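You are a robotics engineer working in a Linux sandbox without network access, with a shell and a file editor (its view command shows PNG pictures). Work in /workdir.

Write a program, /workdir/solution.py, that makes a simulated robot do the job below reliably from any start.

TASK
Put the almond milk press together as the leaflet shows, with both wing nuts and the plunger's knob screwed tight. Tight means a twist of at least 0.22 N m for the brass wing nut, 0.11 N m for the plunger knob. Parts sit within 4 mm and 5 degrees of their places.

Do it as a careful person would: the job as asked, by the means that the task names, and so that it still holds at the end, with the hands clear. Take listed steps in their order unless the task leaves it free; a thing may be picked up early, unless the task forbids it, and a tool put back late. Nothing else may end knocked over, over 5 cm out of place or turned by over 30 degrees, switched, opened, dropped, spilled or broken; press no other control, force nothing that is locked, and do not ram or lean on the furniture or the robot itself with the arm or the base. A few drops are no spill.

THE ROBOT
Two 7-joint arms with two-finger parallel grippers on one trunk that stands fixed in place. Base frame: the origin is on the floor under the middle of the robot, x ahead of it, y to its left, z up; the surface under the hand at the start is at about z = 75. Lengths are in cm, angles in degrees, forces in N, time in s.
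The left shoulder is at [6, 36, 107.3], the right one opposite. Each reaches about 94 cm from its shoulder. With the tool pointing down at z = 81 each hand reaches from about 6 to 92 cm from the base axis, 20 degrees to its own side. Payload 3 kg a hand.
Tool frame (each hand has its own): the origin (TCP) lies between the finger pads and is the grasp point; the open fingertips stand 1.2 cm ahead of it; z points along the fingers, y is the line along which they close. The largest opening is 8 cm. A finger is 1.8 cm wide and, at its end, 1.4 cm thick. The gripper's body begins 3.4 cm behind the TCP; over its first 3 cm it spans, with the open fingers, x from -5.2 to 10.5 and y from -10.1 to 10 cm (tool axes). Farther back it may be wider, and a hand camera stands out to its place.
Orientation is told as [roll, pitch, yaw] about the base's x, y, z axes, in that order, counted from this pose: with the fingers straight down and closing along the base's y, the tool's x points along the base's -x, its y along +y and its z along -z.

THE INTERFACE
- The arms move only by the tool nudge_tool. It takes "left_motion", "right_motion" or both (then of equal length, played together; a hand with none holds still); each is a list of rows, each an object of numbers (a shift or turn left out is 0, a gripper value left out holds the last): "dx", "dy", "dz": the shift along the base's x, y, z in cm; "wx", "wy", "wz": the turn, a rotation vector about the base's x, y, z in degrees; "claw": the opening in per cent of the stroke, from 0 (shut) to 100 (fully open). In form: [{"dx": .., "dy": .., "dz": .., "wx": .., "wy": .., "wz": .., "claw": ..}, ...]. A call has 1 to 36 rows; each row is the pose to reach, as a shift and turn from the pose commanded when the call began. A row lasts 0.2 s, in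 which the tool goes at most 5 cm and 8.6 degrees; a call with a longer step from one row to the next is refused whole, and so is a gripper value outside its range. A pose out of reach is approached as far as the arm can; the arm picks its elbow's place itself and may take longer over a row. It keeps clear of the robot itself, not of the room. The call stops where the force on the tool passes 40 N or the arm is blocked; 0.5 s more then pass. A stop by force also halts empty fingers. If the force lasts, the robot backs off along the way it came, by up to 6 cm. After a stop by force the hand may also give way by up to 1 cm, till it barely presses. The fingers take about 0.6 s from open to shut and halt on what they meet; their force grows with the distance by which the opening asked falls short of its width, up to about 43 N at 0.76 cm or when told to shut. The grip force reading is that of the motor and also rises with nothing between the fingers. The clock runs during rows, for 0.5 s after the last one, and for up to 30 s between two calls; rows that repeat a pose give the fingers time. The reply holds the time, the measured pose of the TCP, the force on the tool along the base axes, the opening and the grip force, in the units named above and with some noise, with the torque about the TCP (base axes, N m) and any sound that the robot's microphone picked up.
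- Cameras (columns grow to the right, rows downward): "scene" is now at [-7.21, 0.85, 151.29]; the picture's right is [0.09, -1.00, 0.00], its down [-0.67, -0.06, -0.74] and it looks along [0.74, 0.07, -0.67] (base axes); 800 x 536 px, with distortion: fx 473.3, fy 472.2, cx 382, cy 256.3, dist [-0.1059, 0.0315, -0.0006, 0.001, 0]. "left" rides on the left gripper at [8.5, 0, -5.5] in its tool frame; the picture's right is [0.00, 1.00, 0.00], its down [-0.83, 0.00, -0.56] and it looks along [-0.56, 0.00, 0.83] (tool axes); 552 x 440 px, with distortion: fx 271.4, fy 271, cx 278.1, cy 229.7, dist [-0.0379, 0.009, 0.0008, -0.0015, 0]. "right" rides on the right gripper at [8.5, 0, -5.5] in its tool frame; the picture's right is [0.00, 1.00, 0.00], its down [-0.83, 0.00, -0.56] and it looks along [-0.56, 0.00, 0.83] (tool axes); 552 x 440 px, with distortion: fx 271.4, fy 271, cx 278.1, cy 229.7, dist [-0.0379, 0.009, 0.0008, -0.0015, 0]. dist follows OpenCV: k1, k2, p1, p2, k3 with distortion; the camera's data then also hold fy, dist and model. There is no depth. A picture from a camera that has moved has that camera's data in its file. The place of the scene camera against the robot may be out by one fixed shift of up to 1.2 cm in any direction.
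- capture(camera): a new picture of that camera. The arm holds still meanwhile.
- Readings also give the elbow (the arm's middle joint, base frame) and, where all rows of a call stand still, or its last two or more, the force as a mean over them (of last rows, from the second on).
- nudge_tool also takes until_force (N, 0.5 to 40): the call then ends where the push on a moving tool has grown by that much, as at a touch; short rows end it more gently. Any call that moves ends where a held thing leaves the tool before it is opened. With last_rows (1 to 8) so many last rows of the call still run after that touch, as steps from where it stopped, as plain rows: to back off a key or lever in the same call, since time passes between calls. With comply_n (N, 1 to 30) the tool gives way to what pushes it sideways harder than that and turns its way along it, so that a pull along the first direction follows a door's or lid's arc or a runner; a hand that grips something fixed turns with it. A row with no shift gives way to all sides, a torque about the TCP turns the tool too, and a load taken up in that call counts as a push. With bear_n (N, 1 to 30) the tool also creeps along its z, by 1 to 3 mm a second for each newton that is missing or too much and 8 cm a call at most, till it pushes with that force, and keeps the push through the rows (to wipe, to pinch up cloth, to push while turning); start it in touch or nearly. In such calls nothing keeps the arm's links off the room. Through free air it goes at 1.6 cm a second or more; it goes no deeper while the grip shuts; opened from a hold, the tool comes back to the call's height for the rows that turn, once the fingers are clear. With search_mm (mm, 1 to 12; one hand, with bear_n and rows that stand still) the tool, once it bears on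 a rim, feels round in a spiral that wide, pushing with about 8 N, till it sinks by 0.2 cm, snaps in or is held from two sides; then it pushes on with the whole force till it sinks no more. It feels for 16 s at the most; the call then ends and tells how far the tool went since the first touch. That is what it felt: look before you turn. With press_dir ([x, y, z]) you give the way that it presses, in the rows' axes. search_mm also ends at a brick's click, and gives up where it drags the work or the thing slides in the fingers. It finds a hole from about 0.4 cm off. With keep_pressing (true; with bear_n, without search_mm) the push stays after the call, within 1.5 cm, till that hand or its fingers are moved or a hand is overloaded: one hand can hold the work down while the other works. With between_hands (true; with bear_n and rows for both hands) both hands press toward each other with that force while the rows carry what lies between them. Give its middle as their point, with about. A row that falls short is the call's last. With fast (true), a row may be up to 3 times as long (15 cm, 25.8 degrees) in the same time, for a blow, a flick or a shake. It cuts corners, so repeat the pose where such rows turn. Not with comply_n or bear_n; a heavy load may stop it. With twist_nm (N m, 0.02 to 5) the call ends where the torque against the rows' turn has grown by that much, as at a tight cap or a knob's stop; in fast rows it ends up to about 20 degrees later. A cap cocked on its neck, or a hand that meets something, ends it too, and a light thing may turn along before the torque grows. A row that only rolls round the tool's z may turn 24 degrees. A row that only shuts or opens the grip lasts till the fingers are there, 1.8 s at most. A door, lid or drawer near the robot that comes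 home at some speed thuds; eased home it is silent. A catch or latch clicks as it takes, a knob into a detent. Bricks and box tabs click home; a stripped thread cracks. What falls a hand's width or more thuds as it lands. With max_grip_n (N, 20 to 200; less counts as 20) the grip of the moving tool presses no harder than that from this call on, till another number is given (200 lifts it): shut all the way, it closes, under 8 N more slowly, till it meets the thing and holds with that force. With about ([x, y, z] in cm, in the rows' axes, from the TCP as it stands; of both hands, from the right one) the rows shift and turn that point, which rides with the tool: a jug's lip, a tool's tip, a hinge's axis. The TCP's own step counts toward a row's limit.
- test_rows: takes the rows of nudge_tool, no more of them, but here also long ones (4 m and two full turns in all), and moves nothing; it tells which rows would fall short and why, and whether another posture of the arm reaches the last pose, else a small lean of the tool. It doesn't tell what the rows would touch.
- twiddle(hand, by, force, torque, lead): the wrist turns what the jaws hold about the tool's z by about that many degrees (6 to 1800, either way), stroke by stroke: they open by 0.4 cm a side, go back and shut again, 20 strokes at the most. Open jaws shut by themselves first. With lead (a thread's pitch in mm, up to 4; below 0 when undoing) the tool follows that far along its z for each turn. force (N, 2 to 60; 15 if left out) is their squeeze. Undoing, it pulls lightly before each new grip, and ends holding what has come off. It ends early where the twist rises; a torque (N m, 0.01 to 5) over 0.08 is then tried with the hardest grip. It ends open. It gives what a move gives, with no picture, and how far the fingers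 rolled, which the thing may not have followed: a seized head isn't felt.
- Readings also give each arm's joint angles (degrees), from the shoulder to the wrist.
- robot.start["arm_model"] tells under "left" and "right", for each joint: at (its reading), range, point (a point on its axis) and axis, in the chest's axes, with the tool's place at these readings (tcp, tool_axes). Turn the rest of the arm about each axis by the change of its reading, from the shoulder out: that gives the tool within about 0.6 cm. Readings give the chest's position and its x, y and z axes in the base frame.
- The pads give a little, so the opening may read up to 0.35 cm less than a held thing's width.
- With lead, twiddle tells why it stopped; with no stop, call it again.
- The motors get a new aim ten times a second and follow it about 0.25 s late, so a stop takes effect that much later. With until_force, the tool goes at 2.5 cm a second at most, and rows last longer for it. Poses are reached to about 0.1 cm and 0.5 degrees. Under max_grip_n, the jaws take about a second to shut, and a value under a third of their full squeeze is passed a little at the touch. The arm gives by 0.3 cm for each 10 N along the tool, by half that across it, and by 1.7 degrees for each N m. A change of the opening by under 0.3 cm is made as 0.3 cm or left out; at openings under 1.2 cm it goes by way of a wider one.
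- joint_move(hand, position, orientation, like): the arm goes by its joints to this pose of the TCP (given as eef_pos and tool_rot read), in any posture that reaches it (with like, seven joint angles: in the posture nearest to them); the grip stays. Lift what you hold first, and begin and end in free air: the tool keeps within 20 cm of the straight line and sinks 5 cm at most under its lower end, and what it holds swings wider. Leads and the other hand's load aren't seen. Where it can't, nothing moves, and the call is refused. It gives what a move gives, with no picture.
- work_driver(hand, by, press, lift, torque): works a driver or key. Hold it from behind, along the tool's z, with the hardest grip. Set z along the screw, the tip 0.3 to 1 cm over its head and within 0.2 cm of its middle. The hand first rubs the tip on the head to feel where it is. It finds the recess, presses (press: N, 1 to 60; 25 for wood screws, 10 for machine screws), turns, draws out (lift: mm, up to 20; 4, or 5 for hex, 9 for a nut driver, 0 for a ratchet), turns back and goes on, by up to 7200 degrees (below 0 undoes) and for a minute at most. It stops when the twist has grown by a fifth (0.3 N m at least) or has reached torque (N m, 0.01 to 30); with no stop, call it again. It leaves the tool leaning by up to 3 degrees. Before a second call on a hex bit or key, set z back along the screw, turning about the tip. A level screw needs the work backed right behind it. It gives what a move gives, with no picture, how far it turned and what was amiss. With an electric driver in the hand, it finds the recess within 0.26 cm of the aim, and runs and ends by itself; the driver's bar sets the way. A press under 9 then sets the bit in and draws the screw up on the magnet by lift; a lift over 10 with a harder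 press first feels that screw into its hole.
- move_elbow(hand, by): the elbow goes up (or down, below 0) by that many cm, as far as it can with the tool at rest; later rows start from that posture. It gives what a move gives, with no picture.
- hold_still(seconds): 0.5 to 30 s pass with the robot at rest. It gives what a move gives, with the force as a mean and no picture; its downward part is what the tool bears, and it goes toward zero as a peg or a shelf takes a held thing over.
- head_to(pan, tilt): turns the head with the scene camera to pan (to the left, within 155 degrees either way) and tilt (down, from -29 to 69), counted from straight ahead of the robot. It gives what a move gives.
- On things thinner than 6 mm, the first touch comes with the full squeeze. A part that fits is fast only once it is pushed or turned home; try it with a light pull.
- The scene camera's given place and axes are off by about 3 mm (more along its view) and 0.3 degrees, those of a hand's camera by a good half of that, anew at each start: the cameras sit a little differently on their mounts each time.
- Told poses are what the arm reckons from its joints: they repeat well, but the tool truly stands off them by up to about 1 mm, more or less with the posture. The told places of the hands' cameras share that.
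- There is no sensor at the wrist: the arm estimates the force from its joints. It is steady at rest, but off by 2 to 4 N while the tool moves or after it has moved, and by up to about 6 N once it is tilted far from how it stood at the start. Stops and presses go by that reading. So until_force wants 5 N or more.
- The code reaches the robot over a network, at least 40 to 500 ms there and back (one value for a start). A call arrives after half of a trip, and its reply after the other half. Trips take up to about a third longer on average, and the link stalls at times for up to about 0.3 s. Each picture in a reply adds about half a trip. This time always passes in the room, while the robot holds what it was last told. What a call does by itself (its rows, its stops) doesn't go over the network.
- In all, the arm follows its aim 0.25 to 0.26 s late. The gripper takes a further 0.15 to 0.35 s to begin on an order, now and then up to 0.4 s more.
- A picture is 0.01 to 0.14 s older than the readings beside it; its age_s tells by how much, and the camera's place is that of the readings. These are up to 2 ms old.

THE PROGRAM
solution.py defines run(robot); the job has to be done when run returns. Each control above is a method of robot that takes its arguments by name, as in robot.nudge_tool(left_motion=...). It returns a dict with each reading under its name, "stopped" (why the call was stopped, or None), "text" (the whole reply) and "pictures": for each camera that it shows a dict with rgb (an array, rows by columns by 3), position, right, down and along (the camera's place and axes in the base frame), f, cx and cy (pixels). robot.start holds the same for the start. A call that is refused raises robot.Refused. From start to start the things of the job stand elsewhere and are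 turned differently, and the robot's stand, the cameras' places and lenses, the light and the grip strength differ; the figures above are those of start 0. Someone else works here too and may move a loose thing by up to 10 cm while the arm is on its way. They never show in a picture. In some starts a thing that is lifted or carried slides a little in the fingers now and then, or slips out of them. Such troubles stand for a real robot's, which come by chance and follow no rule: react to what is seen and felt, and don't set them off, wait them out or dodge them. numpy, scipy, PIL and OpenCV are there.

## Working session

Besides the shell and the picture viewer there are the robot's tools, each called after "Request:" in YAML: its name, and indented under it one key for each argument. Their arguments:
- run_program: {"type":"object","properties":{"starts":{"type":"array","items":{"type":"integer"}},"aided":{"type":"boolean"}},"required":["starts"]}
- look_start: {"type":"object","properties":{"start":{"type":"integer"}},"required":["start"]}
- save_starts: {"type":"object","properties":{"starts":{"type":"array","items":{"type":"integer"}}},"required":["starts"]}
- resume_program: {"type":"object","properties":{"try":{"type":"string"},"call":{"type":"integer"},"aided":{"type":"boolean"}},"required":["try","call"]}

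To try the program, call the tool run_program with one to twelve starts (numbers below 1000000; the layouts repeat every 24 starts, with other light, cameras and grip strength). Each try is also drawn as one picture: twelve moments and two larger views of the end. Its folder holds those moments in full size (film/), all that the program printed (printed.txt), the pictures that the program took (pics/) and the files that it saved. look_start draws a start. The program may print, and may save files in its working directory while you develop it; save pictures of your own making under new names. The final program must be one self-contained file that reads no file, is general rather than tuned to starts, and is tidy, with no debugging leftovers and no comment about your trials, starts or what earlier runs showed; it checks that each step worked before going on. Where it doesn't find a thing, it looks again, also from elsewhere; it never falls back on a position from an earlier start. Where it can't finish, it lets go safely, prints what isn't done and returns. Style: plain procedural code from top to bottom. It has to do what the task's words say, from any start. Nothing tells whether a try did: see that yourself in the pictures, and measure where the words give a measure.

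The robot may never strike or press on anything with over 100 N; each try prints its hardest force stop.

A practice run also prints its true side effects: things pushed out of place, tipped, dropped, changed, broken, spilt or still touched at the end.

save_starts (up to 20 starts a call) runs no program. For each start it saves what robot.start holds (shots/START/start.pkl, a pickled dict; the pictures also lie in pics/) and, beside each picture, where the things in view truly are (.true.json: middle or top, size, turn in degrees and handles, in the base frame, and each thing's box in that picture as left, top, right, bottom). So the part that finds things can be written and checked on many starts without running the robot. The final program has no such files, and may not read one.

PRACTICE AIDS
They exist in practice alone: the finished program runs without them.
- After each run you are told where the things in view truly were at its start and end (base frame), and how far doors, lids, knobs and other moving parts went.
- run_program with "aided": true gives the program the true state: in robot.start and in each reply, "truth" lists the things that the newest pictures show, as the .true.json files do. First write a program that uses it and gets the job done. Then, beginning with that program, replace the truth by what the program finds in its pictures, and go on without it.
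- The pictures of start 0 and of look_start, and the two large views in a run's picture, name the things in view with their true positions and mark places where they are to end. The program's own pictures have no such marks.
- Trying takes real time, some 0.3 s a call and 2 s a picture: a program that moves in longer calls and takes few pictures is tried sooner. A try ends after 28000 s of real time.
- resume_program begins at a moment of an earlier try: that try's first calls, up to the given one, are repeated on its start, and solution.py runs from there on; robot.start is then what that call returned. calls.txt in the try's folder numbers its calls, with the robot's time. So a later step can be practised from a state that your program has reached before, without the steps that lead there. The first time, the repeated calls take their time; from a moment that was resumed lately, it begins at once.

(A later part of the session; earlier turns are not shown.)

```bash
cd /workdir; wc -l src/*.py; cat src/00_head.py src/70_job.py
```

```text
   72 src/00_head.py
  188 src/10_shapes.py
  172 src/20_fit.py
   81 src/30_arm.py
  158 src/40_robot.py
  231 src/45_find.py
  329 src/50_plan.py
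  198 src/60_track.py
  372 src/70_job.py
  169 src/80_screw.py
   40 src/90_run.py
 2010 total
"""Puts the almond milk press together.

Each part is found in the pictures by fitting a model of its edges, is carried by a grasp that was
checked for reach and clearance, and is looked at again in its place. Lengths are in cm, angles in
degrees, and a pose is a 4 x 4 matrix in the base frame.
"""
import contextlib
import itertools

import cv2
import numpy as np
from scipy.spatial.transform import Rotation

HANDS = ("left", "right")
X, Y, Z = np.eye(3)


# ---------------------------------------------------------------- poses

def pose_at(place=(0, 0, 0), axes=np.eye(3)):
    pose = np.eye(4)
    pose[:3, :3], pose[:3, 3] = axes, place
    return pose


def shift(x=0.0, y=0.0, z=0.0):
    return pose_at((x, y, z))


def turn(axis, angle=1.0):
    """A turn by angle about a unit axis, or by a rotation vector alone."""
    return pose_at(axes=cv2.Rodrigues(np.radians(angle) * np.asarray(axis, float))[0])


def inverse(pose):
    return np.linalg.inv(pose)


def apply(pose, points):
    return np.asarray(points, float) @ pose[:3, :3].T + pose[:3, 3]


def unit(vectors):
    return vectors / np.maximum(np.linalg.norm(vectors, axis=-1, keepdims=True), 1e-9)


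def turn_between(a, b):
    """The rotation vector, in base axes, that leads from pose a to pose b."""
    return Rotation.from_matrix(b[:3, :3] @ a[:3, :3].T).as_rotvec(degrees=True)


def angle_between(u, v):
    return float(np.degrees(np.arccos(np.clip(unit(u) @ unit(v), -1, 1))))


def tilt_of(pose):
    return angle_between(pose[:3, 2], Z)


def heading_of(vector):
    return float(np.degrees(np.arctan2(vector[1], vector[0])))


def turned_about(pose, rotation, point):
    """The pose after a turn (in base axes) about a point."""
    return pose_at(point) @ rotation @ pose_at(-np.asarray(point, float)) @ pose


def aligning(u, v):
    """The smallest turn that brings direction u onto direction v."""
    axis = np.cross(u, v)
    return turn(unit(axis) if np.linalg.norm(axis) > 1e-6 else X, angle_between(u, v))


# ---------------------------------------------------------------- taking parts and putting them in

# The height over the table at which each part comes to rest; for nuts and knob, before they are screwed on.
SEAT_HEIGHT = dict(bowl=2.2, stand=2.6, disc=3.8, cylinder=4.0, plunger=4.0, sleeve=2.2, crossbar=15.0, nut=17.35, knob=20.4)
ROD_TOP = 20.75

# How far above that height a part may seem to stop and still be down; where it catches it stops higher.
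STOPS_SHORT = dict(disc=0.3, cylinder=0.3, sleeve=6.0, nut=0.33, knob=0.25)
SITS_IN = dict(disc="stand", cylinder="stand", plunger="cylinder", knob="crossbar")

# The parts that are built in, with their poses in the frame of the press.
BUILT = {}


def seat_of(name):
    """A part's place in the frame of the press. Of two alike, the one further left takes the left post."""
    kind = kind_of(name)
    if kind not in ("sleeve", "nut"):
        return shift(*BUILT.get(SITS_IN.get(kind), np.eye(4))[:2, 3], SEAT_HEIGHT[kind])
    twin = kind + (" 2" if name.endswith("1") else " 1")
    side = -BUILT[twin][0, 3] if twin in BUILT else (WORLD[name][1, 3] - WORLD[twin][1, 3]) * WORLD["press"][1, 0]
    return shift(np.copysign(POST_X, side), 0, SEAT_HEIGHT[kind])


def look_closely(robot, name):
    """Measures a part from above, from two sides."""
    place, hand = middle_of(name), HANDS[int(middle_of(name)[1] < 0)]
    views = [view for side in (-6, 6) if (view := look_from_above(robot, hand, place + side * Y, TABLE + 24))]
    if not views or not locate(name, views):
        search(robot, name)


def get_ready(robot, name, seat, aside):
    """Brings an open hand over a part and measures the part; gives the hand, its grasp and the goals that this serves."""
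    near, spare_goals, measured, plan = {}, None, False, None
    for attempt in range(8):
        goals = [] if aside else [seat_goal(name, seat)]
        cost, hand, tool, served = best_pick(name, goals, near)
        if cost > DETOUR + 4:
            spare_goals = stopovers(name, seat) if spare_goals is None else spare_goals
            cost, hand, tool, served = best_pick(name, goals + spare_goals, near)
        if measured and hand in near and is_near(tool_pose(hand), shift(z=PEEK) @ tool, 2, 15):
            return hand, tool, served
        if measured and is_near(plan["part"], WORLD[name], 0.3, 6):
            return plan["hand"], shift(*(middle_of(name) - middle_of(name, plan["part"]))) @ plan["tool"], plan["served"]
        measured = False
        if hand is None:
            (search if attempt % 2 else look_closely)(robot, name)
            spare_goals = None
            continue
        near, plan = {hand: shift(z=PEEK) @ tool}, dict(hand=hand, tool=tool, served=served, part=WORLD[name])
        down = cross_over(robot, hand, near[hand], OPENING[kind_of(name)])
        if down is None:
            continue
        views = [look(robot, hand)]
        if notice_changes(views[0]):
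            spare_goals = None
            continue
        if len(down) > 1:
            if follow(robot, hand, down):
                continue
            views.append(look(robot, hand))
        measured = locate(name, views)
        if not measured:
            search(robot, name)
    raise Stuck(f"found no way to take the {name}")


def level_nut(robot, hand, name, tool):
    """Presses on both wings of a nut that lies with one wing down, as the fingers would miss that one."""
    tip = apply(tool, (-0.9 * np.clip(8 * tool[2, 0], -1, 1), 0, 1.2))
    set_jaws(robot, hand, FORK)
    if move_exactly(robot, hand, shift(*(apply(WORLD[name], 0.7 * Z) - tip + 2.2 * Z)) @ tool):
        feel_down(robot, hand, 2.1, 0.2)
        WORLD[name] = levelled("nut", WORLD[name])
    rise(robot, hand, tool[2, 3] + PEEK - tool_pose(hand)[2, 3])


def close_on(robot, hand, tool, squeeze):
    """Comes down to a grasp and shuts the fingers; tells whether they hold something."""
    height = 0.85 * PEEK
    if not move_exactly(robot, hand, shift(z=height) @ tool) or feel_down(robot, hand, height, 0.4) > 0.4:
        return False
    set_jaws(robot, hand, 0, max_grip_n=squeeze)
    return holds_something(hand)


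def take(robot, name, seat, aside):
    """Picks a part up; gives the goals that its grip serves, or None if the grasp failed."""
    kind = kind_of(name)
    hand, tool, goals = get_ready(robot, name, seat, aside)
    wings = WORLD[name][:3, 0]
    if kind == "nut" and abs(tilt_of(WORLD[name]) - 90) < 15 and abs(wings[2]) > 0.13 and abs(wings @ tool[:3, 1]) > 0.9:
        level_nut(robot, hand, name, tool)
        hand, tool, goals = get_ready(robot, name, seat, aside)
    # A nut that isn't taken by both wings could shoot out of a hard grip, so it is held lightly.
    pinched = kind == "nut" and abs(WORLD[name][:3, 0] @ tool[:3, 1]) < 0.95
    if not close_on(robot, hand, tool, LIGHT_GRIP if pinched else FULL_GRIP):
        MISSES.append(tool)
        set_jaws(robot, hand, OPENING[kind])
        rise(robot, hand, tool[2, 3] + PEEK - tool_pose(hand)[2, 3])
        if len(MISSES) % 3 == 0:
            search(robot, name)
        return None
    if kind == "sleeve" and tilt_of(WORLD[name]) < 10:
        WORLD["peg " + name] = WORLD[name]
    if kind in REVERSIBLE and (tool[:3, 3] - middle_of(name)) @ WORLD[name][:3, 2] < 0:
        WORLD[name] = WORLD[name] @ look_alikes(kind)[-1]
    LOAD.update(name=name, hand=hand, grip=inverse(tool_pose(hand)) @ WORLD[name])
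    rise(robot, hand, PEEK, 0.8)
    if holds_something(hand) and not measure_load(look(robot, hand)) and kind in SCREWED:
        return stopovers(name, seat)
    return goals


def still_held():
    """Whether the part is still in the fingers; if not, it is taken to be under where it was last."""
    if LOAD and not holds_something(LOAD["hand"]):
        WORLD[LOAD["name"]] = tool_pose(LOAD["hand"]) @ LOAD["grip"]
        LOAD.clear()
    return bool(LOAD)


def let_go(robot):
    name, hand = LOAD["name"], LOAD["hand"]
    WORLD[name] = tool_pose(hand) @ LOAD["grip"]
    LOAD.clear()
    set_jaws(robot, hand, OPENING[kind_of(name)])
    rise(robot, hand, PEEK)


def best_goal(goals):
    """Of some goals, the one that suits the grip best, and the tool pose there; or None."""
    name, hand, choices = LOAD["name"], LOAD["hand"], [(np.inf, None, None)]
    for goal in goals:
        raised = dict(goal, pose=shift(z=0 if goal["final"] else 0.8) @ goal["pose"])
        tools, costs = best_tool_poses(hand, name, raised, inverse(LOAD["grip"])[None])
        choices.append((costs[0], goal, tools[0]))
    return min(choices, key=lambda choice: choice[0])[1:]


def set_aside(robot, tool):
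    """Sets the held part down on a board."""
    hand = LOAD["hand"]
    if travel(robot, hand, shift(z=1.5) @ tool) and still_held():
        feel_down(robot, hand, 3.4, 0.2)
        let_go(robot)


def put_down(robot):
    """Sets the held part down on a free spot, just as it is held."""
    name, hand = LOAD["name"], LOAD["hand"]
    for spot in free_spots(name)[:1]:
        way = (spot - middle_of(name, tool_pose(hand) @ LOAD["grip"])) * (1, 1, 0)
        travel(robot, hand, shift(*way) @ tool_pose(hand))
    feel_down(robot, hand, tool_pose(hand)[2, 3] - TABLE, 0.5)
    let_go(robot)


def tool_for(seat):
    """The tool pose, nearest to the present one, that has the held part in its seat, or on the rod if that was measured."""
    if "rod" in LOAD:
        seat = pose_at(LOAD["rod"] + seat[2, 3] * Z)
    part = tool_pose(LOAD["hand"]) @ LOAD["grip"]
    place = WORLD["press"] @ seat @ shift(z=EARLY.get(kind_of(LOAD["name"]), 0))
    if LOAD["name"] == "crossbar":
        axes = place @ turn(Z, 180 * (part[:3, 0] @ place[:3, 0] < 0))
    else:
        axes = aligning(part[:3, 2], Z) @ part
    return pose_at(place[:3, 3], axes[:3, :3]) @ inverse(LOAD["grip"])


def measure_rod(view):
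    """Notes where the tip of the plunger's rod stands in the frame of the press."""
    expected = WORLD["press"] @ shift(*BUILT.get("crossbar", BUILT["plunger"])[:2, 3], ROD_TOP)
    load = [(kind_of(LOAD["name"]), WORLD[LOAD["name"]])]
    pose, score = fit("tip", expected, [view], load, (5, 3, 2, 1.5), (0.2, 0.2, 0.003, 0.02, 0.02, 0.02))
    LOAD["rod"] = apply(inverse(WORLD["press"]), (pose if score > SURE else expected)[:3, 3]) * (1, 1, 0)


def hover(robot, seat, tool):
    """Brings the held part over its seat, looking at both from high up first; tells whether it got there."""
    name, hand = LOAD["name"], LOAD["hand"]
    above = shift(z=RISE[kind_of(name)]) @ tool
    # The crossbar would hide the press from the camera, so it stops beside it.
    beside = 8 * np.copysign(1, -tool[0, 1]) * tool[:3, 1] * (name == "crossbar")
    down = cross_over(robot, hand, shift(*(beside + 2 * Z)) @ above)
    if down is None or not still_held():
        return False
    view = look(robot, hand)
    measure_load(view)
    if notice_changes(view, [name]):
        return False
    if not locate_press(view):
        search(robot, "press")
        return False
    if name in ("crossbar", "knob"):
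        measure_rod(view)
    target = shift(z=RISE[kind_of(name)]) @ tool_for(seat)
    if not is_near(target, above, 1.5, 8):
        return False
    stopped = follow(robot, hand, line_between(tool_pose(hand), shift(z=0.8) @ target, 2.0))
    blocked = stopped or feel_down(robot, hand, 0.8) > 0.3
    if still_held() and blocked:
        MISSES.append(tool)
    return still_held() and not blocked


def line_up(robot, seat):
    """Lines the hovering part up by sight; tells whether that worked."""
    name, hand = LOAD["name"], LOAD["hand"]
    for _ in range(3):
        view = look(robot, hand)
        if not measure_load(view):
            return False
        if name != "crossbar":
            locate_press(view)
        target = shift(z=RISE[kind_of(name)]) @ tool_for(seat)
        if not move_exactly(robot, hand, target):
            return False
        if is_near(view["tool"], target, 0.5, 3):
            return True
    return False


def insert(robot, seat):
    """Lowers the lined-up part, feeling for the way in where it catches; tells whether it is to be let go."""
    name, hand = LOAD["name"], LOAD["hand"]
    kind, start = kind_of(name), tool_pose(hand)
    floor = start[2, 3] - RISE[kind]
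    # The crossbar takes the rod first, and then draws it over till the posts line up too.
    if name == "crossbar" and feel_down(robot, hand, 2.8) < 0.2:
        LOAD.pop("rod")
        move(robot, hand, at_height(tool_for(seat), tool_pose(hand)[2, 3]), 0.2)
    for searches_left in range(3 if name == "crossbar" else 1, -1, -1):
        feel_down(robot, hand, tool_pose(hand)[2, 3] - floor + 0.4, 0.3 if RISE[kind] < 5 else 0.45)
        short = tool_pose(hand)[2, 3] - floor
        if short > (0.1 if kind in SCREWED else STOPS_SHORT.get(kind, 0.5)):
            short = feel_down(robot, hand, short + 0.5, *(0.1, 15) if short < 0.9 else (0.3, 10)) - 0.5
        if short < STOPS_SHORT.get(kind, 0.5) or not holds_something(hand):
            return True
        if searches_left:
            command(robot, "nudge_tool", **{hand + "_motion": [{"dx": 0}] * 3}, bear_n=10, search_mm=3, press_dir=[0, 0, -1])
    # A part that won't come off again is better let go and looked at than pulled.
    return bool(move(robot, hand, at_height(tool_pose(hand), start[2, 3] + 1), 0.4, until_force=9))


def check_seated(robot, hand, name, seat):
    """Looks at a part that was just let go; tells whether it sits in its place."""
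    view = look(robot, hand)
    locate_press(view)
    upright = pose_at(apply(WORLD["press"], seat[:3, 3]), (aligning(WORLD[name][:3, 2], Z) @ WORLD[name])[:3, :3])
    pose, score = best_of([fit_among(name, start, [view], (0.5, 0.5, 0.02, 3, 3, 10), (6, 4, 2.5, 1.5))
                           for start in (upright, at_height(pose_at(WORLD[name][:3, 3], upright[:3, :3]), upright[2, 3]))])
    if score < (SEEN if kind_of(name) == "disc" else SURE):
        perched = best_of([fit_among(name, shift(z=0.5) @ upright @ turn(Z, heading) @ turn(X, tilt), [view],
                                     (0.5, 0.5, 0.3, 8, 8, 20), (8, 5, 3, 1.5))
                           for tilt in (0, 10) for heading in range(0, 360, 45)])
        pose, score = perched if perched[1] > score + 0.1 else (pose, score)
    WORLD[name] = pose
    # The foot of a sleeve is hard to place from above, but one that stands this near its post is on it.
    off = (pose[:3, 3] - apply(WORLD["press"], seat[:3, 3])) * ((0.4, 0.4, 1) if kind_of(name) == "sleeve" else 1)
    return score > SEEN and np.linalg.norm(off) < 0.4 and tilt_of(pose) < (10 if kind_of(name) in SCREWED else 4)


def carry(robot, name, seat, aside=False):
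    """Takes a part once, to its seat or else to a board; tells whether it is seated."""
    goals = take(robot, name, seat, aside)
    hand = LOAD.get("hand")
    for attempt in range(7):
        if not still_held():
            break
        goal, tool = best_goal([seat_goal(name, seat) if goal["final"] else goal for goal in goals])
        if goal is None and not any(goal["final"] for goal in goals):
            break
        if goal is None or attempt == 4:
            goals = stopovers(name, seat)
        elif not goal["final"]:
            set_aside(robot, tool)
            if not LOAD:
                return False
        elif hover(robot, seat, tool) and line_up(robot, seat) and insert(robot, seat):
            let_go(robot)
            return check_seated(robot, hand, name, seat)
    if still_held():
        put_down(robot)
    if goals is None:
        return False
    # A part that slipped right over its seat may have fallen into it.
    over_seat = np.linalg.norm((WORLD[name] - WORLD["press"] @ seat)[:2, 3]) < 1.5
    if over_seat and check_seated(robot, hand, name, seat):
        return True
    search(robot, name)
    return False


def join_to_press(name, seat):
    """From now on the part is looked for, and steered round, as a piece of the press."""
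    local = inverse(WORLD["press"]) @ WORLD.pop(name)
    offset = np.clip(local[:2, 3] - seat[:2, 3], -0.3, 0.3) * (kind_of(name) not in ("sleeve", "crossbar", "nut", "knob"))
    BUILT[name] = shift(*offset) @ seat @ turn(Z, heading_of(local[:3, 0]) * (name != "crossbar"))
    SHAPES["press"] = joined(SHAPES["press"], SHAPES[kind_of(name)], BUILT[name])


def build_in(robot, name):
    kind, seat = kind_of(name), seat_of(name)
    for _ in range(12):
        if carry(robot, name, seat) and (kind not in SCREWED or screw_on(robot, name, seat)):
            join_to_press(name, shift(z=-SCREWED.get(kind, 0)) @ seat)
            return
    raise Stuck(f"the {name} would not go into its place")


def clear_ahead(robot):
    """Moves small parts away that would be hard to reach beside the finished press."""
    for name in [name for name in ("nut 1", "nut 2", "knob") if name in WORLD]:
        if np.linalg.norm(middle_of(name)[:2] - WORLD["press"][:2, 3]) > 22:
            continue
        cost_now, world, press = taking_cost(name), dict(WORLD), SHAPES["press"]
        for other in PARTS[:PARTS.index("crossbar") + 1]:
            if other in world:
                sides = (-POST_X, POST_X) if kind_of(other) == "sleeve" else (0,)
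                for x in sides:
                    SHAPES["press"] = joined(SHAPES["press"], SHAPES[kind_of(other)], shift(x, 0, SEAT_HEIGHT[kind_of(other)]))
                del WORLD[other]
        cost_then = taking_cost(name)
        WORLD.update(world)
        SHAPES["press"] = press
        if cost_then > max(cost_now + 1.5, 5):
            carry(robot, name, seat_of(name), aside=True)


def cost_of_site(press):
    """The cost of building with the base at a pose: for turning the nuts and the knob, and for taking the parts near it."""
    before, others = WORLD["press"], [name for name in WORLD if name != "press"]
    points = np.vstack([apply(WORLD[name], SHAPES[kind_of(name)]["edges"][::3, :3]) for name in others])
    if distance_to("press", press, points).min() < min(distance_to("press", before, points).min(), 1.2):
        return np.inf
    WORLD["press"] = press
    taking = sum(min(taking_cost(name), 15) for name in PARTS if np.linalg.norm(middle_of(name)[:2] - before[:2, 3]) < 20)
    WORLD["press"] = before
    turning = max(turning_hand(place)[1] for place in apply(press, [(POST_X, 0, 23), (-POST_X, 0, 23), (0, 0, 27)]))
    return taking + 30 * max(turning - 0.7, 0)


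def make_room(robot):
    """Slides the base a little by its posts, if the hands could not do their work where it stands."""
    if cost_of_site(WORLD["press"]) < 4:
        return
    ways = [way for way in lattice((0, -2, -3, -4), (0, -1.5, 1.5, -3, 3), (0,)) if np.linalg.norm(way) < 4.3]
    way = min(ways, key=lambda way: cost_of_site(shift(*way) @ WORLD["press"]) + 0.2 * np.linalg.norm(way) + 4 * way.any())
    wanted = shift(*way) @ WORLD["press"]
    for x in (POST_X, -POST_X) if way.any() else ():
        top = (x, 0, POST_TOP - 1.8)
        hand = turning_hand(apply(WORLD["press"], top))[0]
        tools = pose_at(apply(WORLD["press"], top)) @ np.array([grip for grip, _ in grasps((0, 0, 0), X, -Z, LEANS)])
        costs = pose_costs(hand, tools, 3.0, PEEK)
        tool = tools[costs.argmin()]
        if np.isinf(costs.min()) or not travel(robot, hand, shift(z=PEEK) @ tool, 3.0) or not locate_press(look(robot, hand)):
            continue
        if move_exactly(robot, hand, shift(*(apply(WORLD["press"], top) - apply(tool, 0.35 * Z))) @ shift(z=PEEK) @ tool):
            if feel_down(robot, hand, PEEK, 0.5) < 0.4:
                set_jaws(robot, hand, 0)
                drawn = apply(wanted, top) - apply(WORLD["press"], top)
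                move(robot, hand, shift(*drawn) @ tool_pose(hand), 0.3, until_force=25)
                WORLD["press"] = shift(*drawn / 2) @ WORLD["press"]
            set_jaws(robot, hand, 3.0)
            rise(robot, hand, 2 * PEEK)
            pose, score = find("press", [look(robot, hand)], around(middle_of("press"), 5))
            note("press", pose) if score > SURE else search(robot, "press")
```

```bash
cd /workdir; cat src/50_plan.py; cat dev/lib.py
```

```text
# ---------------------------------------------------------------- planning grasps and routes

SWEEP = (0, 1.2, 3, 5.5, 9, 13, 17)
PEEK = 4.0
DETOUR = 5.0

# The tool poses that could not be reached, or at which a grasp has failed.
MISSES = []


def gaps_to_world(centres, radii, skip=()):
    """How far each ball is from the table, its ends, the row of things beside the leaflet and all known things."""
    radii = np.broadcast_to(radii, centres.shape[:-1])
    back, side, up = np.moveaxis(apply(inverse(WORLD["leaflet"]), centres), -1, 0)
    row = np.maximum(3.5 - back, np.minimum(up - 3.5, np.maximum(up - 13, -side)))
    gaps = np.min([up, TABLE_END + np.minimum(up / 3, 12) - np.abs(side), row, 13 - back], 0) - radii
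    for name, pose in WORLD.items():
        kind = kind_of(name).replace("board", "board_with_margin")
        form = SHAPES[kind]
        local = np.abs(apply(inverse(pose), centres) - form["middle"])
        near = (local - form["reach"]).max(-1) - radii < np.minimum(gaps, 3)
        if name not in skip and near.any():
            gaps[near] = np.minimum(gaps[near], distance_to(kind, pose, centres[near]) - radii[near])
    return gaps


def pose_costs(hand, poses, opening, rise, skip=()):
    """The cost of coming down to each tool pose from rise above it; infinite where it can't be done."""
    local = hand_balls(opening)
    costs, room = np.full(len(poses), np.inf), np.full(len(poses), 3.0)
    able = np.flatnonzero((poses[:, 2, :3] @ local[:, :3].T + poses[:, 2, 3:] - local[:, 3]).min(1) > TABLE + 0.05)
    effort = np.maximum(strain(hand, poses[able]), strain(hand, shift(z=rise) @ poses[able]))
    slant = np.degrees(np.arccos(np.clip(-poses[able, 2, 2], -1, 1)))
    able, ease = able[effort < 1], (2 * effort ** 2 + (np.minimum(slant, 45) / 35) ** 2)[effort < 1]
    for height in SWEEP:
        gaps = gaps_to_world(*arm_balls(hand, shift(z=height) @ poses[able], opening), skip)
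        room[able] = np.minimum(room[able], gaps[:, 2 * len(FINGER):].min(1))
        clear = (gaps[:, :2 * len(FINGER)].min(1) > 0.05) & (room[able] > 0.3)
        able, ease = able[clear], ease[clear]
    costs[able] = ease + 0.25 * (3 - room[able]) ** 2
    for miss in MISSES:
        costs += 4 * (np.linalg.norm(poses[:, :3, 3] - miss[:3, 3], axis=1) < 1.5) * (np.abs(poses[:, :3, 1] @ miss[:3, 1]) > 0.93)
    return costs


def grasps(point, closing, pointing, leans, cost=0.0, on_pad=(0, 0.35)):
    """Tool poses in a part's frame, leaning about the closing line, that have point at on_pad (x, z of the tool)."""
    found = []
    for side, lean in itertools.product((1, -1), leans):
        across, ahead = side * unit(np.array(closing, float)), unit(np.array(pointing, float))
        pose = pose_at(point, np.array([np.cross(across, ahead), across, ahead]).T) @ turn(Y, lean)
        found.append((pose @ shift(-on_pad[0], 0, -on_pad[1]), cost))
    return found


LEANS = (0, -12, 12, -24, 24, -36, 36)
WIDE_LEANS = LEANS + (-48, 48, -60, 60, -75, 75, -90, 90)
ANY_LEAN = range(-180, 180, 6)
GRASPS = dict(
    bowl=grasps((5.41, 0, 3.8), (1, 0, -0.144), (-0.144, 0, -1), LEANS),
    stand=grasps((0, 0, 1.15), Y, -Z, LEANS[:3]) + grasps((0, 0, 1.55), Y, -Z, LEANS[:5], 1),
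    disc=grasps((0, 0, 1.3), Y, -Z, LEANS[:1]) + grasps((0, 0, 1.5), Y, -Z, LEANS[1:]),
    cylinder=grasps((3.76, 0, 6.65), X, -Z, LEANS) + grasps((3.76, 0, 6.85), X, -Z, WIDE_LEANS[7:11], 3),
    plunger=grasps((0, 0, 14.3), Y, -Z, WIDE_LEANS) + grasps((0, 0, 9), Y, -Z, WIDE_LEANS[7:], 1, (0, 0.7))
    + grasps((0, 0, 4.5), Y, -Z, WIDE_LEANS[3:], 2, (0, 0.7)) + grasps((3.0, 0, 1.08), Z, -X, LEANS[:1], 4),
    sleeve=grasps((0, 0, 11.95), Y, -Z, WIDE_LEANS) + grasps((0, 0, 11.5), Y, -Z, WIDE_LEANS[7:], 1, (0, 0.75)),
    crossbar=grasps((3.7, 0, 1.1), Y, -Z, LEANS[:1]) + grasps((3.7, 0, 1.3), Y, -Z, LEANS[1:])
    + grasps((5.8, 0, 1.3), Y, -Z, LEANS, 1) + grasps((8, 0, 1.3), Y, -Z, LEANS, 3)
    + grasps((3.7, 0, 1.97), Y, -Z, LEANS[:1], 4),
    nut=[grasp for cost, on_pad in ((0, (0, 0.6)), (0.8, (0, 0.88)), (1.2, (0.4, 0.8)), (1.2, (-0.4, 0.8)))
         for grasp in grasps((0, 0, 1.6), X, -Z, ANY_LEAN, cost, on_pad)],
    knob=grasps((0, 0, 2.55), X, -Z, ANY_LEAN) + grasps((0, 0, 2.35), X, -Z, ANY_LEAN, 1, (0, 0.75)),
)

# Pinches about the middle of a lying nut, in level axes. They only serve to move it to a better place.
PINCHES = [grasp for closing in circle(1, 0, 24)[:12]
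           for cost, on_pad in ((2, (0, 0.6)), (2, (0.45, 0.8)), (2, (-0.45, 0.8)), (2.3, (0, 1.0)), (4, (0, 1.35)))
           for grasp in grasps((0, 0, 0), closing, -Z, (0, -14, 14, -28, 28, -36, 36, -45, 45), cost, on_pad)]
OPENING = dict(bowl=2.4, stand=2.0, disc=3.0, cylinder=2.4, plunger=3.4, sleeve=3.6, crossbar=5.4, nut=5.0, knob=5.8)

# How far above its seat each part is held to line it up, and how far above it it is let go.
RISE = dict(bowl=1.0, stand=4.6, disc=1.6, cylinder=1.4, plunger=8.0, sleeve=16.3, crossbar=6.4, nut=1.2, knob=1.0)
EARLY = dict(sleeve=0.8)
ANY_TURN = np.array([turn(Z, angle) for angle in range(0, 360, 15)])
HALF_TURN = ANY_TURN[::12]
REVERSIBLE = ("sleeve", "cylinder")


def look_alikes(kind):
    """The turns that leave a part looking the same."""
    if kind in REVERSIBLE:
        return np.r_[ANY_TURN, shift(z=2 * SHAPES[kind]["middle"][2]) @ turn(X, 180) @ ANY_TURN]
    return HALF_TURN if kind in ("stand", "crossbar", "nut") else ANY_TURN


def levelled(kind, pose):
    """For a part on its side, the pose turned about its axis so that its x lies level."""
    if not 40 < tilt_of(pose) < 160 or kind in ("stand", "crossbar"):
        return pose
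    across = unit(np.cross(Z, pose[:3, 2]))
    return pose_at(pose[:3, 3], np.array([across, np.cross(pose[:3, 2], across), pose[:3, 2]]).T)


def sight_costs(tools, height):
    """The cost of the hand's camera seeing the spot under the tool, at a height, from low down or at its picture's edge."""
    cameras = tools @ CAMERA_MOUNT
    rays = unit(tools[..., :3, 3] * (1, 1, 0) + height * Z - cameras[..., :3, 3])
    aside = np.degrees(np.arccos(np.sum(rays * cameras[..., :3, 2], -1)))
    low = 35 + np.degrees(np.arcsin(rays[..., 2]))
    costs = (np.maximum(aside - 22, 0) / 5) ** 2 + (np.maximum(low, 0) / 10) ** 2
    return np.where(costs < 9, costs, np.inf)


def best_tool_poses(hand, name, goal, grips, near=None):
    """For each grip (a tool pose in the part's frame), its best place on the part at a goal, and the cost.

    A goal has the part's pose, the turns that may be given to it, the height to come down from, the cost of what is
    left to do, and whether it is final. With near, poses far from that tool pose cost more.
    """
    tools = goal["pose"] @ goal["turns"] @ grips[:, None]
    costs = goal["onward"] + (sight_costs(tools, goal["pose"][2, 3]) if goal["final"] else np.zeros(tools.shape[:2]))
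    before, WORLD[name] = WORLD[name], goal["pose"]
    skip = [name] if goal["final"] or LOAD else []
    costs[np.isfinite(costs)] += pose_costs(hand, tools[np.isfinite(costs)], OPENING[kind_of(name)], goal["rise"], skip)
    WORLD[name] = before
    if near is not None:
        costs += 0.35 * np.linalg.norm(tools[..., :3, :3] - near[:3, :3], axis=(-2, -1))
    best = np.arange(len(grips)), costs.argmin(1)
    return tools[best], costs[best]


def resting_goal(pose, turns, onward=0.0):
    return dict(pose=pose, turns=turns, rise=PEEK, onward=onward, final=False)


def seat_goal(name, seat):
    kind = kind_of(name)
    return dict(pose=WORLD["press"] @ seat @ shift(z=EARLY.get(kind, 0)), rise=RISE[kind], onward=0.0, final=True,
                turns=HALF_TURN if kind == "crossbar" else ANY_TURN)


def goal_costs(hand, name, goal, grips):
    return best_tool_poses(hand, name, goal, grips)[1]


def grasp_table(options):
    return (np.array(column) for column in zip(*options))


def free_spots(name):
    """A few clear places on each board, those nearest to the robot first."""
    spots, radius = [], min(SHAPES[kind_of(name)]["reach"][:2].max(), 6)
    for board in [other for other in WORLD if kind_of(other) == "board"]:
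        places = apply(WORLD[board], lattice((-8, 0, 8), (-8, 0, 8), (BOARD_TOP,)))
        places = places[gaps_to_world(places + 3.5 * Z, 0.0, [name]) > 2.4]
        clear = [place for place in places if all(np.min(distance_to(kind, pose, place + np.outer((0.5, 2), Z))) > radius + 2
                                                  for kind, pose in things_near(place, 12, [name]))]
        spots += sorted(clear, key=lambda place: np.hypot(place[0] - 50, place[1]))[:2]
    return spots


def stopovers(name, seat):
    """Goals on the boards where a part can be set down, to be taken again by a grip that suits its seat."""
    kind, goals = kind_of(name), []
    grips, extra = grasp_table(GRASPS[kind])
    ways = dict(nut=[(90, 360)], knob=[(0, 0), (99, 360)], crossbar=[(0, 180)]).get(kind, [(0, 0)])
    if kind == "nut" and tilt_of(WORLD[name]) > 130:
        ways.append((122, 360))
    if kind in ("plunger", *REVERSIBLE) and tilt_of(WORLD[name]) > 45:
        ways += AS_FALLEN[kind]
    seated = {hand: goal_costs(hand, name, seat_goal(name, seat), grips) + extra for hand in HANDS}
    for spot, (tilt, period) in itertools.product(free_spots(name), ways):
        for heading in range(0, max(period, 1), 30):
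            pose = pose_at(spot) @ lying(kind, turn(Z, heading) @ turn(X, tilt))
            goal = resting_goal(pose, look_alikes(kind), DETOUR + 0.04 * np.linalg.norm(spot - middle_of(name)))
            if stands_free(name, pose):
                useful = {hand: np.isfinite(seated[hand]) for hand in HANDS}
                onward = np.concatenate([goal_costs(hand, name, goal, grips[useful[hand]]) + seated[hand][useful[hand]]
                                         for hand in HANDS])
                goals.append(dict(goal, pose=shift(z=0.6) @ pose, onward=onward.min(initial=np.inf)))
    return [goal for goal in goals if np.isfinite(goal["onward"])]


def centred_pinches(grips):
    """Centres grips on a nut between the two places that the pads touch; also gives the cost of these lying askew."""
    points = carried(inverse(grips), SHAPES["nut"]["edges"][::3, :3])
    askew = []
    for reach in (1.15, 0.9):
        on_pad = (np.abs(points[..., 0]) < reach - 0.25) & (np.abs(points[..., 2] - 0.2) < reach - 0.2)
        weights = np.exp(15 * np.multiply.outer((1, -1), points[..., 1])) * on_pad
        touches = np.einsum("sgp,gpa->sga", weights, points) / (weights.sum(2, keepdims=True) + 1e-30)
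        askew.append(np.degrees(np.arccos(unit(touches[0] - touches[1])[:, 1])))
    costs = (np.max(askew, 0) / 12) ** 2
    # Squeezed nearly along its axis, a nut turns square to the pads by itself.
    costs = np.where((np.abs(grips[:, 2, 1]) > 0.94) & on_pad.any(1), np.minimum(costs, 2.5), costs)
    return grips @ np.array([shift(y=y) for y in touches.mean(0)[:, 1]]), np.where(costs < 9, costs, np.inf)


def ways_to_take(name, hand, pinch=False, near=None):
    """The best grips (in the part's frame) on a part as it lies, their tool poses and their costs."""
    kind = kind_of(name)
    pose, turns = (WORLD[name], ANY_TURN[:1]) if pinch else (levelled(kind, WORLD[name]), look_alikes(kind))
    grips, extra = grasp_table(PINCHES if pinch else GRASPS[kind])
    if pinch:
        grips, risks = centred_pinches(inverse(pose) @ pose_at(middle_of(name)) @ turn(Z, heading_of(pose[:3, 0])) @ grips)
        extra = extra + risks
    tools, costs = best_tool_poses(hand, name, resting_goal(pose, turns), grips, near)
    able = np.argsort(costs + extra)[:min(60, np.isfinite(costs + extra).sum())]
    return grips[able], tools[able], (costs + extra)[able]


def best_pick(name, goals, near):
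    """The cost, hand and tool pose of the best way to take a part to one of some goals, and the goals it serves."""
    choices, aside = [(np.inf, None, None, goals)], [goal for goal in goals if not goal["final"]]
    for hand, pinch in itertools.product(HANDS, (False, True) if aside and kind_of(name) == "nut" else (False,)):
        grips, tools, costs = ways_to_take(name, hand, pinch, near.get(hand))
        served = aside if pinch else goals
        if len(grips) and served:
            costs = costs + np.min([goal_costs(hand, name, goal, grips) for goal in served], 0)
            choices.append((costs.min() + 0.6 * (hand not in near), hand, tools[costs.argmin()], served))
    return min(choices, key=lambda choice: choice[0])


def taking_cost(name):
    return min(ways_to_take(name, hand, pinch)[2].min(initial=np.inf)
               for hand in HANDS for pinch in {False, kind_of(name) == "nut"})


def stroke_middle(hand, place):
    """The tool pose, pointing down at a place, that leaves the wrist the most room to turn both ways."""
    poses = pose_at(place) @ np.array([turn(Z, heading) for heading in range(0, 360, 5)]) @ DOWN
    return poses[np.abs(posture(hand, poses)["roll"] + 45).argmin()]


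def turning_hand(place):
    """The hand that reaches a place from above more easily, and its strain there."""
    arms = {hand: stroke_middle(hand, place)[None] for hand in HANDS}
    hand = min(HANDS, key=lambda hand: posture(hand, arms[hand])["span"][0])
    return hand, strain(hand, arms[hand])[0]


def within_reach(hand, poses):
    """The poses, drawn toward the shoulder as far as the arm needs."""
    poses = np.array(poses)
    for _ in range(3):
        arm = posture(hand, poses)
        back = unit(((6, 36 * SIDE[hand], 0) - arm["wrist"]) * (1, 1, 0))
        poses[:, :3, 3] += back * np.maximum(arm["span"] - 71.3, 0)[:, None]
    return poses


def outline_points(kind):
    edges = SHAPES[kind]["edges"]
    return edges[np.linspace(0, len(edges) - 1, 120).astype(int), :3]


def at_height(pose, height):
    return shift(z=height - pose[2, 3]) @ pose


def cargo_points(load):
    return apply(load["grip"], outline_points(kind_of(load["name"]))) if load else np.zeros((0, 3))


def room_along(hand, path, opening, load):
    """How near the arm and its load come to anything, at each pose of a path; exact up to 5 cm."""
    centres, radii = arm_balls(hand, path, opening)
    cargo = carried(path, cargo_points(load))
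    radii = np.r_[radii, np.zeros(cargo.shape[1])]
    return gaps_to_world(np.concatenate([centres, cargo], 1), radii + 2, [load.get("name")]).min(1) + 2


def passing_height(load):
    """What a long way keeps above. Loose parts may have been moved, but nuts and knob bounce far if they fall from high."""
    if not load:
        return TABLE + 20
    loose = [name for name in WORLD if kind_of(name) in GRASPS and name != load["name"] and kind_of(load["name"]) not in SCREWED]
    return max((apply(WORLD[name], outline_points(kind_of(name)))[:, 2].max() + 2 for name in loose), default=TABLE)


def let_down(hand, start, level, goal, opening, load, lowest):
    """The way from start along a level path, no higher than it has to be, so that a part that slips doesn't fall far."""
    heights, free = level[:, 2, 3].copy(), np.ones(len(level), bool)
    for height in np.arange(heights[0] - 1.5, lowest, -1.5):
        poses = within_reach(hand, [at_height(pose, height) for pose in level])
        free &= (room_along(hand, poses, opening, load) > 4.5) & (strain(hand, poses) < 1.1)
        heights[free] = height
    heights = np.r_[start[2, 3], heights, goal[2, 3]]
    heights = np.max([heights[:-2], heights[1:-1], heights[2:]], 0)
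    heights = np.minimum(np.maximum.accumulate(heights), np.maximum.accumulate(heights[::-1])[::-1])
    corners = [start] + [at_height(pose, height) for pose, height in zip(level, heights)]
    return list(within_reach(hand, [pose for a, b in zip(corners, corners[1:]) for pose in line_between(a, b, 4.2, 8)]))


def route(hand, start, goal, opening, load):
    """The room to spare on the best way from start to goal, its poses as far as above goal, and its end."""
    points = np.vstack([hand_balls(opening)[:, :3], cargo_points(load)])
    hang = max(pose[2, 3] - apply(pose, points)[:, 2].min() for pose in (start, goal))
    floor, lowest = max(start[2, 3], goal[2, 3]), passing_height(load) + hang
    heights = sorted({max(floor, TABLE + height + hang) for height in (0, 6, 10, 16, 22, 26, 31)})
    if np.linalg.norm(goal[:2, 3] - start[:2, 3]) > 12:
        heights = [height for height in heights if height >= lowest] + [height for height in heights[::-1] if height < lowest]
    best = (-np.inf, None, None)
    for back, height, wind in itertools.product((0, 12, 24), heights, (0, 1, -1)):
        corners = [start, at_height(start, height), at_height(goal, height), goal]
        if back:
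            corners[2:2] = [shift(-back) @ corners[1], shift(-back) @ corners[2]]
        legs = [line_between(a, b, 3.8, 7.5, wind * (index == len(corners) // 2 - 1)) + [b]
                for index, (a, b) in enumerate(zip(corners, corners[1:]))]
        path = within_reach(hand, [start] + sum(legs, []))
        if np.abs(np.diff(posture(hand, path)["roll"])).max() > 90:
            continue
        # Straight above its ends the path needs no more room than was asked of the ends themselves.
        aside = np.min([np.linalg.norm(path[:, :2, 3] - end[:2, 3], axis=1)
                        + [np.linalg.norm(turn_between(end, pose)) / 8 for pose in path] for end in (start, goal)], 0)
        spare = np.min(room_along(hand, path, opening, load) - np.minimum(aside - 0.5, 2.5))
        spare -= 3 * max(0, strain(hand, path).max() - 1.1)
        if spare > best[0]:
            best = (spare, path, legs)
        if spare >= 0:
            break
    spare, path, legs = best
    if path is None:
        return best
    if load:
        return spare, let_down(hand, start, path[len(legs[0]) - 1:-len(legs[-1])], goal, opening, load, lowest), path[-1]
    return spare, list(path[1:-len(legs[-1])]), path[-1]
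import glob,pickle,json,sys,time
for f in sorted(glob.glob('/workdir/src/*.py')): exec(compile(open(f).read(),f,'exec'))
np.set_printoptions(suppress=True,precision=3,linewidth=160)
def told_pose(pic):
    A=np.array([pic['right'],pic['down'],pic['along']],float).T
    return pose_at(pic['position'],Rotation.from_matrix(A).as_matrix())
def sheet(ims,cols,path='/workdir/pics/a.png'):
    ims=list(ims)
    while len(ims)%cols: ims.append(np.zeros_like(ims[0]))
    cv2.imwrite(path,np.vstack([np.hstack(ims[i:i+cols]) for i in range(0,len(ims),cols)]))
def overlay(view,items,size=440,others=(),half=None,text='',flip=True,draw=True):
    pts=np.vstack([to_pixels(view,apply(p,SHAPES[k]['edges'][::3,:3])) for k,p in items[:1]])
    c=(pts.min(0)+pts.max(0))/2; half=half or max(12,(pts.max(0)-pts.min(0)).max()*0.6)
    s=size/(2*half)*(-1 if flip and view['rgb'].shape[1]<700 else 1)
    M=np.array([[s,0,size/2-s*c[0]],[0,s,size/2-s*c[1]]])
    im=cv2.warpAffine(np.ascontiguousarray(view['rgb'][...,::-1]),M,(size,size),flags=cv2.INTER_CUBIC)
    for k,p in items if draw else ():
        e=seen_edges(k,p,view,others)
        if not len(e): continue
        sup=edge_support(view,p,e)
        for u,q in zip((to_pixels(view,apply(p,e[:,:3]))-c)*s+size/2,sup):
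            cv2.circle(im,(int(u[0]*16),int(u[1]*16)),18,(0,255,0) if q>.5 else (0,0,255),-1,cv2.LINE_AA,4)
    cv2.putText(im,text,(3,14),0,0.5,(255,0,0),1,cv2.LINE_AA)
    return im
def true_pose(kind,c,yaw=0,lying=False):
    R=turn(Z,yaw)@(turn(X,90) if lying else np.eye(4))
    return pose_at(c)@R@pose_at(-SHAPES[kind]['middle'])
def load_log(run):
    d=sorted(glob.glob(f'/workdir/runs/{run}*'))[-1]
    L=pickle.load(open(d+'/log.pkl','rb')); a,b=pickle.load(open(d+'/fix.pkl','rb')); CAMERA_FIX.update(a)
    for e in L: e['view']=hand_view(e['hand'],e['pic'],e['opening']) if e['hand']!='scene' else make_view(e['pic'],e['pose'])
    return L
def raw(e,size=None):
    im=np.ascontiguousarray(e['pic']['rgb'][::-1,::-1,::-1] if e['hand']!='scene' else e['pic']['rgb'][...,::-1])
    im=cv2.resize(im,size or (552,440),interpolation=cv2.INTER_CUBIC); cv2.putText(im,e['tag'],(3,14),0,.5,(0,0,255),1); return im
def load_run(d):
    L=pickle.load(open(d+'/log.pkl','rb')); a,b=pickle.load(open(d+'/fix.pkl','rb'))[:2]; CAMERA_FIX.update(a)
    for e in L[::-1]:
        if e['hand']!='scene': COLOUR_CAST[e['hand']]=colour_cast(e['pic']['rgb'])
    for e in L: e['view']=hand_view(e['hand'],e['pic'],e['opening']) if e['hand']!='scene' else make_view(e['pic'],e['pose'])
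    return L
NAMES={'press base':'base','milk bowl':'bowl','white sieve stand':'stand','sieve disc':'disc','perforated cylinder':'cylinder','plunger':'plunger','walnut crossbar':'crossbar','black spacer sleeve':'sleeve','plunger knob':'knob','brass wing nut':'nut','drying board':'board','press leaflet':'leaflet'}
def truths(L):
    out=[]
    for e in L:
        for t in e['truth'] or []:
            if t['name'] in NAMES and not any(o['name']==t['name'] and np.linalg.norm(np.subtract(o['centre'],t['centre']))<1.5 for o in out): out.append(dict(t,kind=NAMES[t['name']]))
    return out
def flat_pose(t): return shift(t['centre'][0],t['centre'][1],t['foot_top_z'][0])@turn(Z,t['yaw'])
def load_trace(run):
    d='/workdir/runs/'+run; T=pickle.load(open(d+'/trace.pkl','rb')); CAMERA_FIX.update(T['fix']); COLOUR_CAST.update(T['cast'])
    fs=sorted(f for f in glob.glob(d+'/pics/*.png') if not f.split('/')[-1].startswith('000_'))
    fs=fs[len(fs)-len(T['looks']):]
    T['files']=fs; T['dir']=d
    return T
def trace_view(T,call):
    i=[l['call'] for l in T['looks']].index(call); l=T['looks'][i]
    pic=dict(l['pic'],rgb=cv2.imread(T['files'][i])[...,::-1].copy())
    WORLD.clear(); WORLD.update(l['world']); BUILT.clear(); BUILT.update(l['built']); LOAD.clear(); LOAD.update(l['load'])
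    SHAPES['press']=SHAPES['base']
    for n,p in BUILT.items(): SHAPES['press']=joined(SHAPES['press'],SHAPES[kind_of(n)],p)
    v=hand_view(l['hand'],pic,l['opening']); v['truth']=l['truth']; v['tag']=l['tag']; v['hand']=l['hand']; v['opening']=l['opening']
    return v
def full(v,items=(),text=''):
    im=np.ascontiguousarray(v['rgb'][...,::-1])
    for k,p in items:
        e=seen_edges(k,p,v)
        if not len(e): continue
        for u,q in zip(to_pixels(v,apply(p,e[:,:3])),edge_support(v,p,e)):
            cv2.circle(im,(int(u[0]*16),int(u[1]*16)),12,(0,255,0) if q>.5 else (0,0,255),-1,cv2.LINE_AA,4)
    if (v['pose'][:3,1]@Z)>0.3 or abs(v['tool'][2,2])>.7: im=np.ascontiguousarray(im[::-1,::-1])
    cv2.putText(im,text,(3,14),0,0.5,(255,0,0),1,cv2.LINE_AA); return im
def load_state(run,tag):
    T=load_trace(run); s=[s for s in T['states'] if s['tag']==tag][0]
    WORLD.clear(); WORLD.update(s['world']); SHAPES['press']=SHAPES['base']; BUILT.clear(); BUILT.update(s['built'])
    for n,p in s['built'].items(): SHAPES['press']=joined(SHAPES['press'],SHAPES[kind_of(n)],p)
    return T
```

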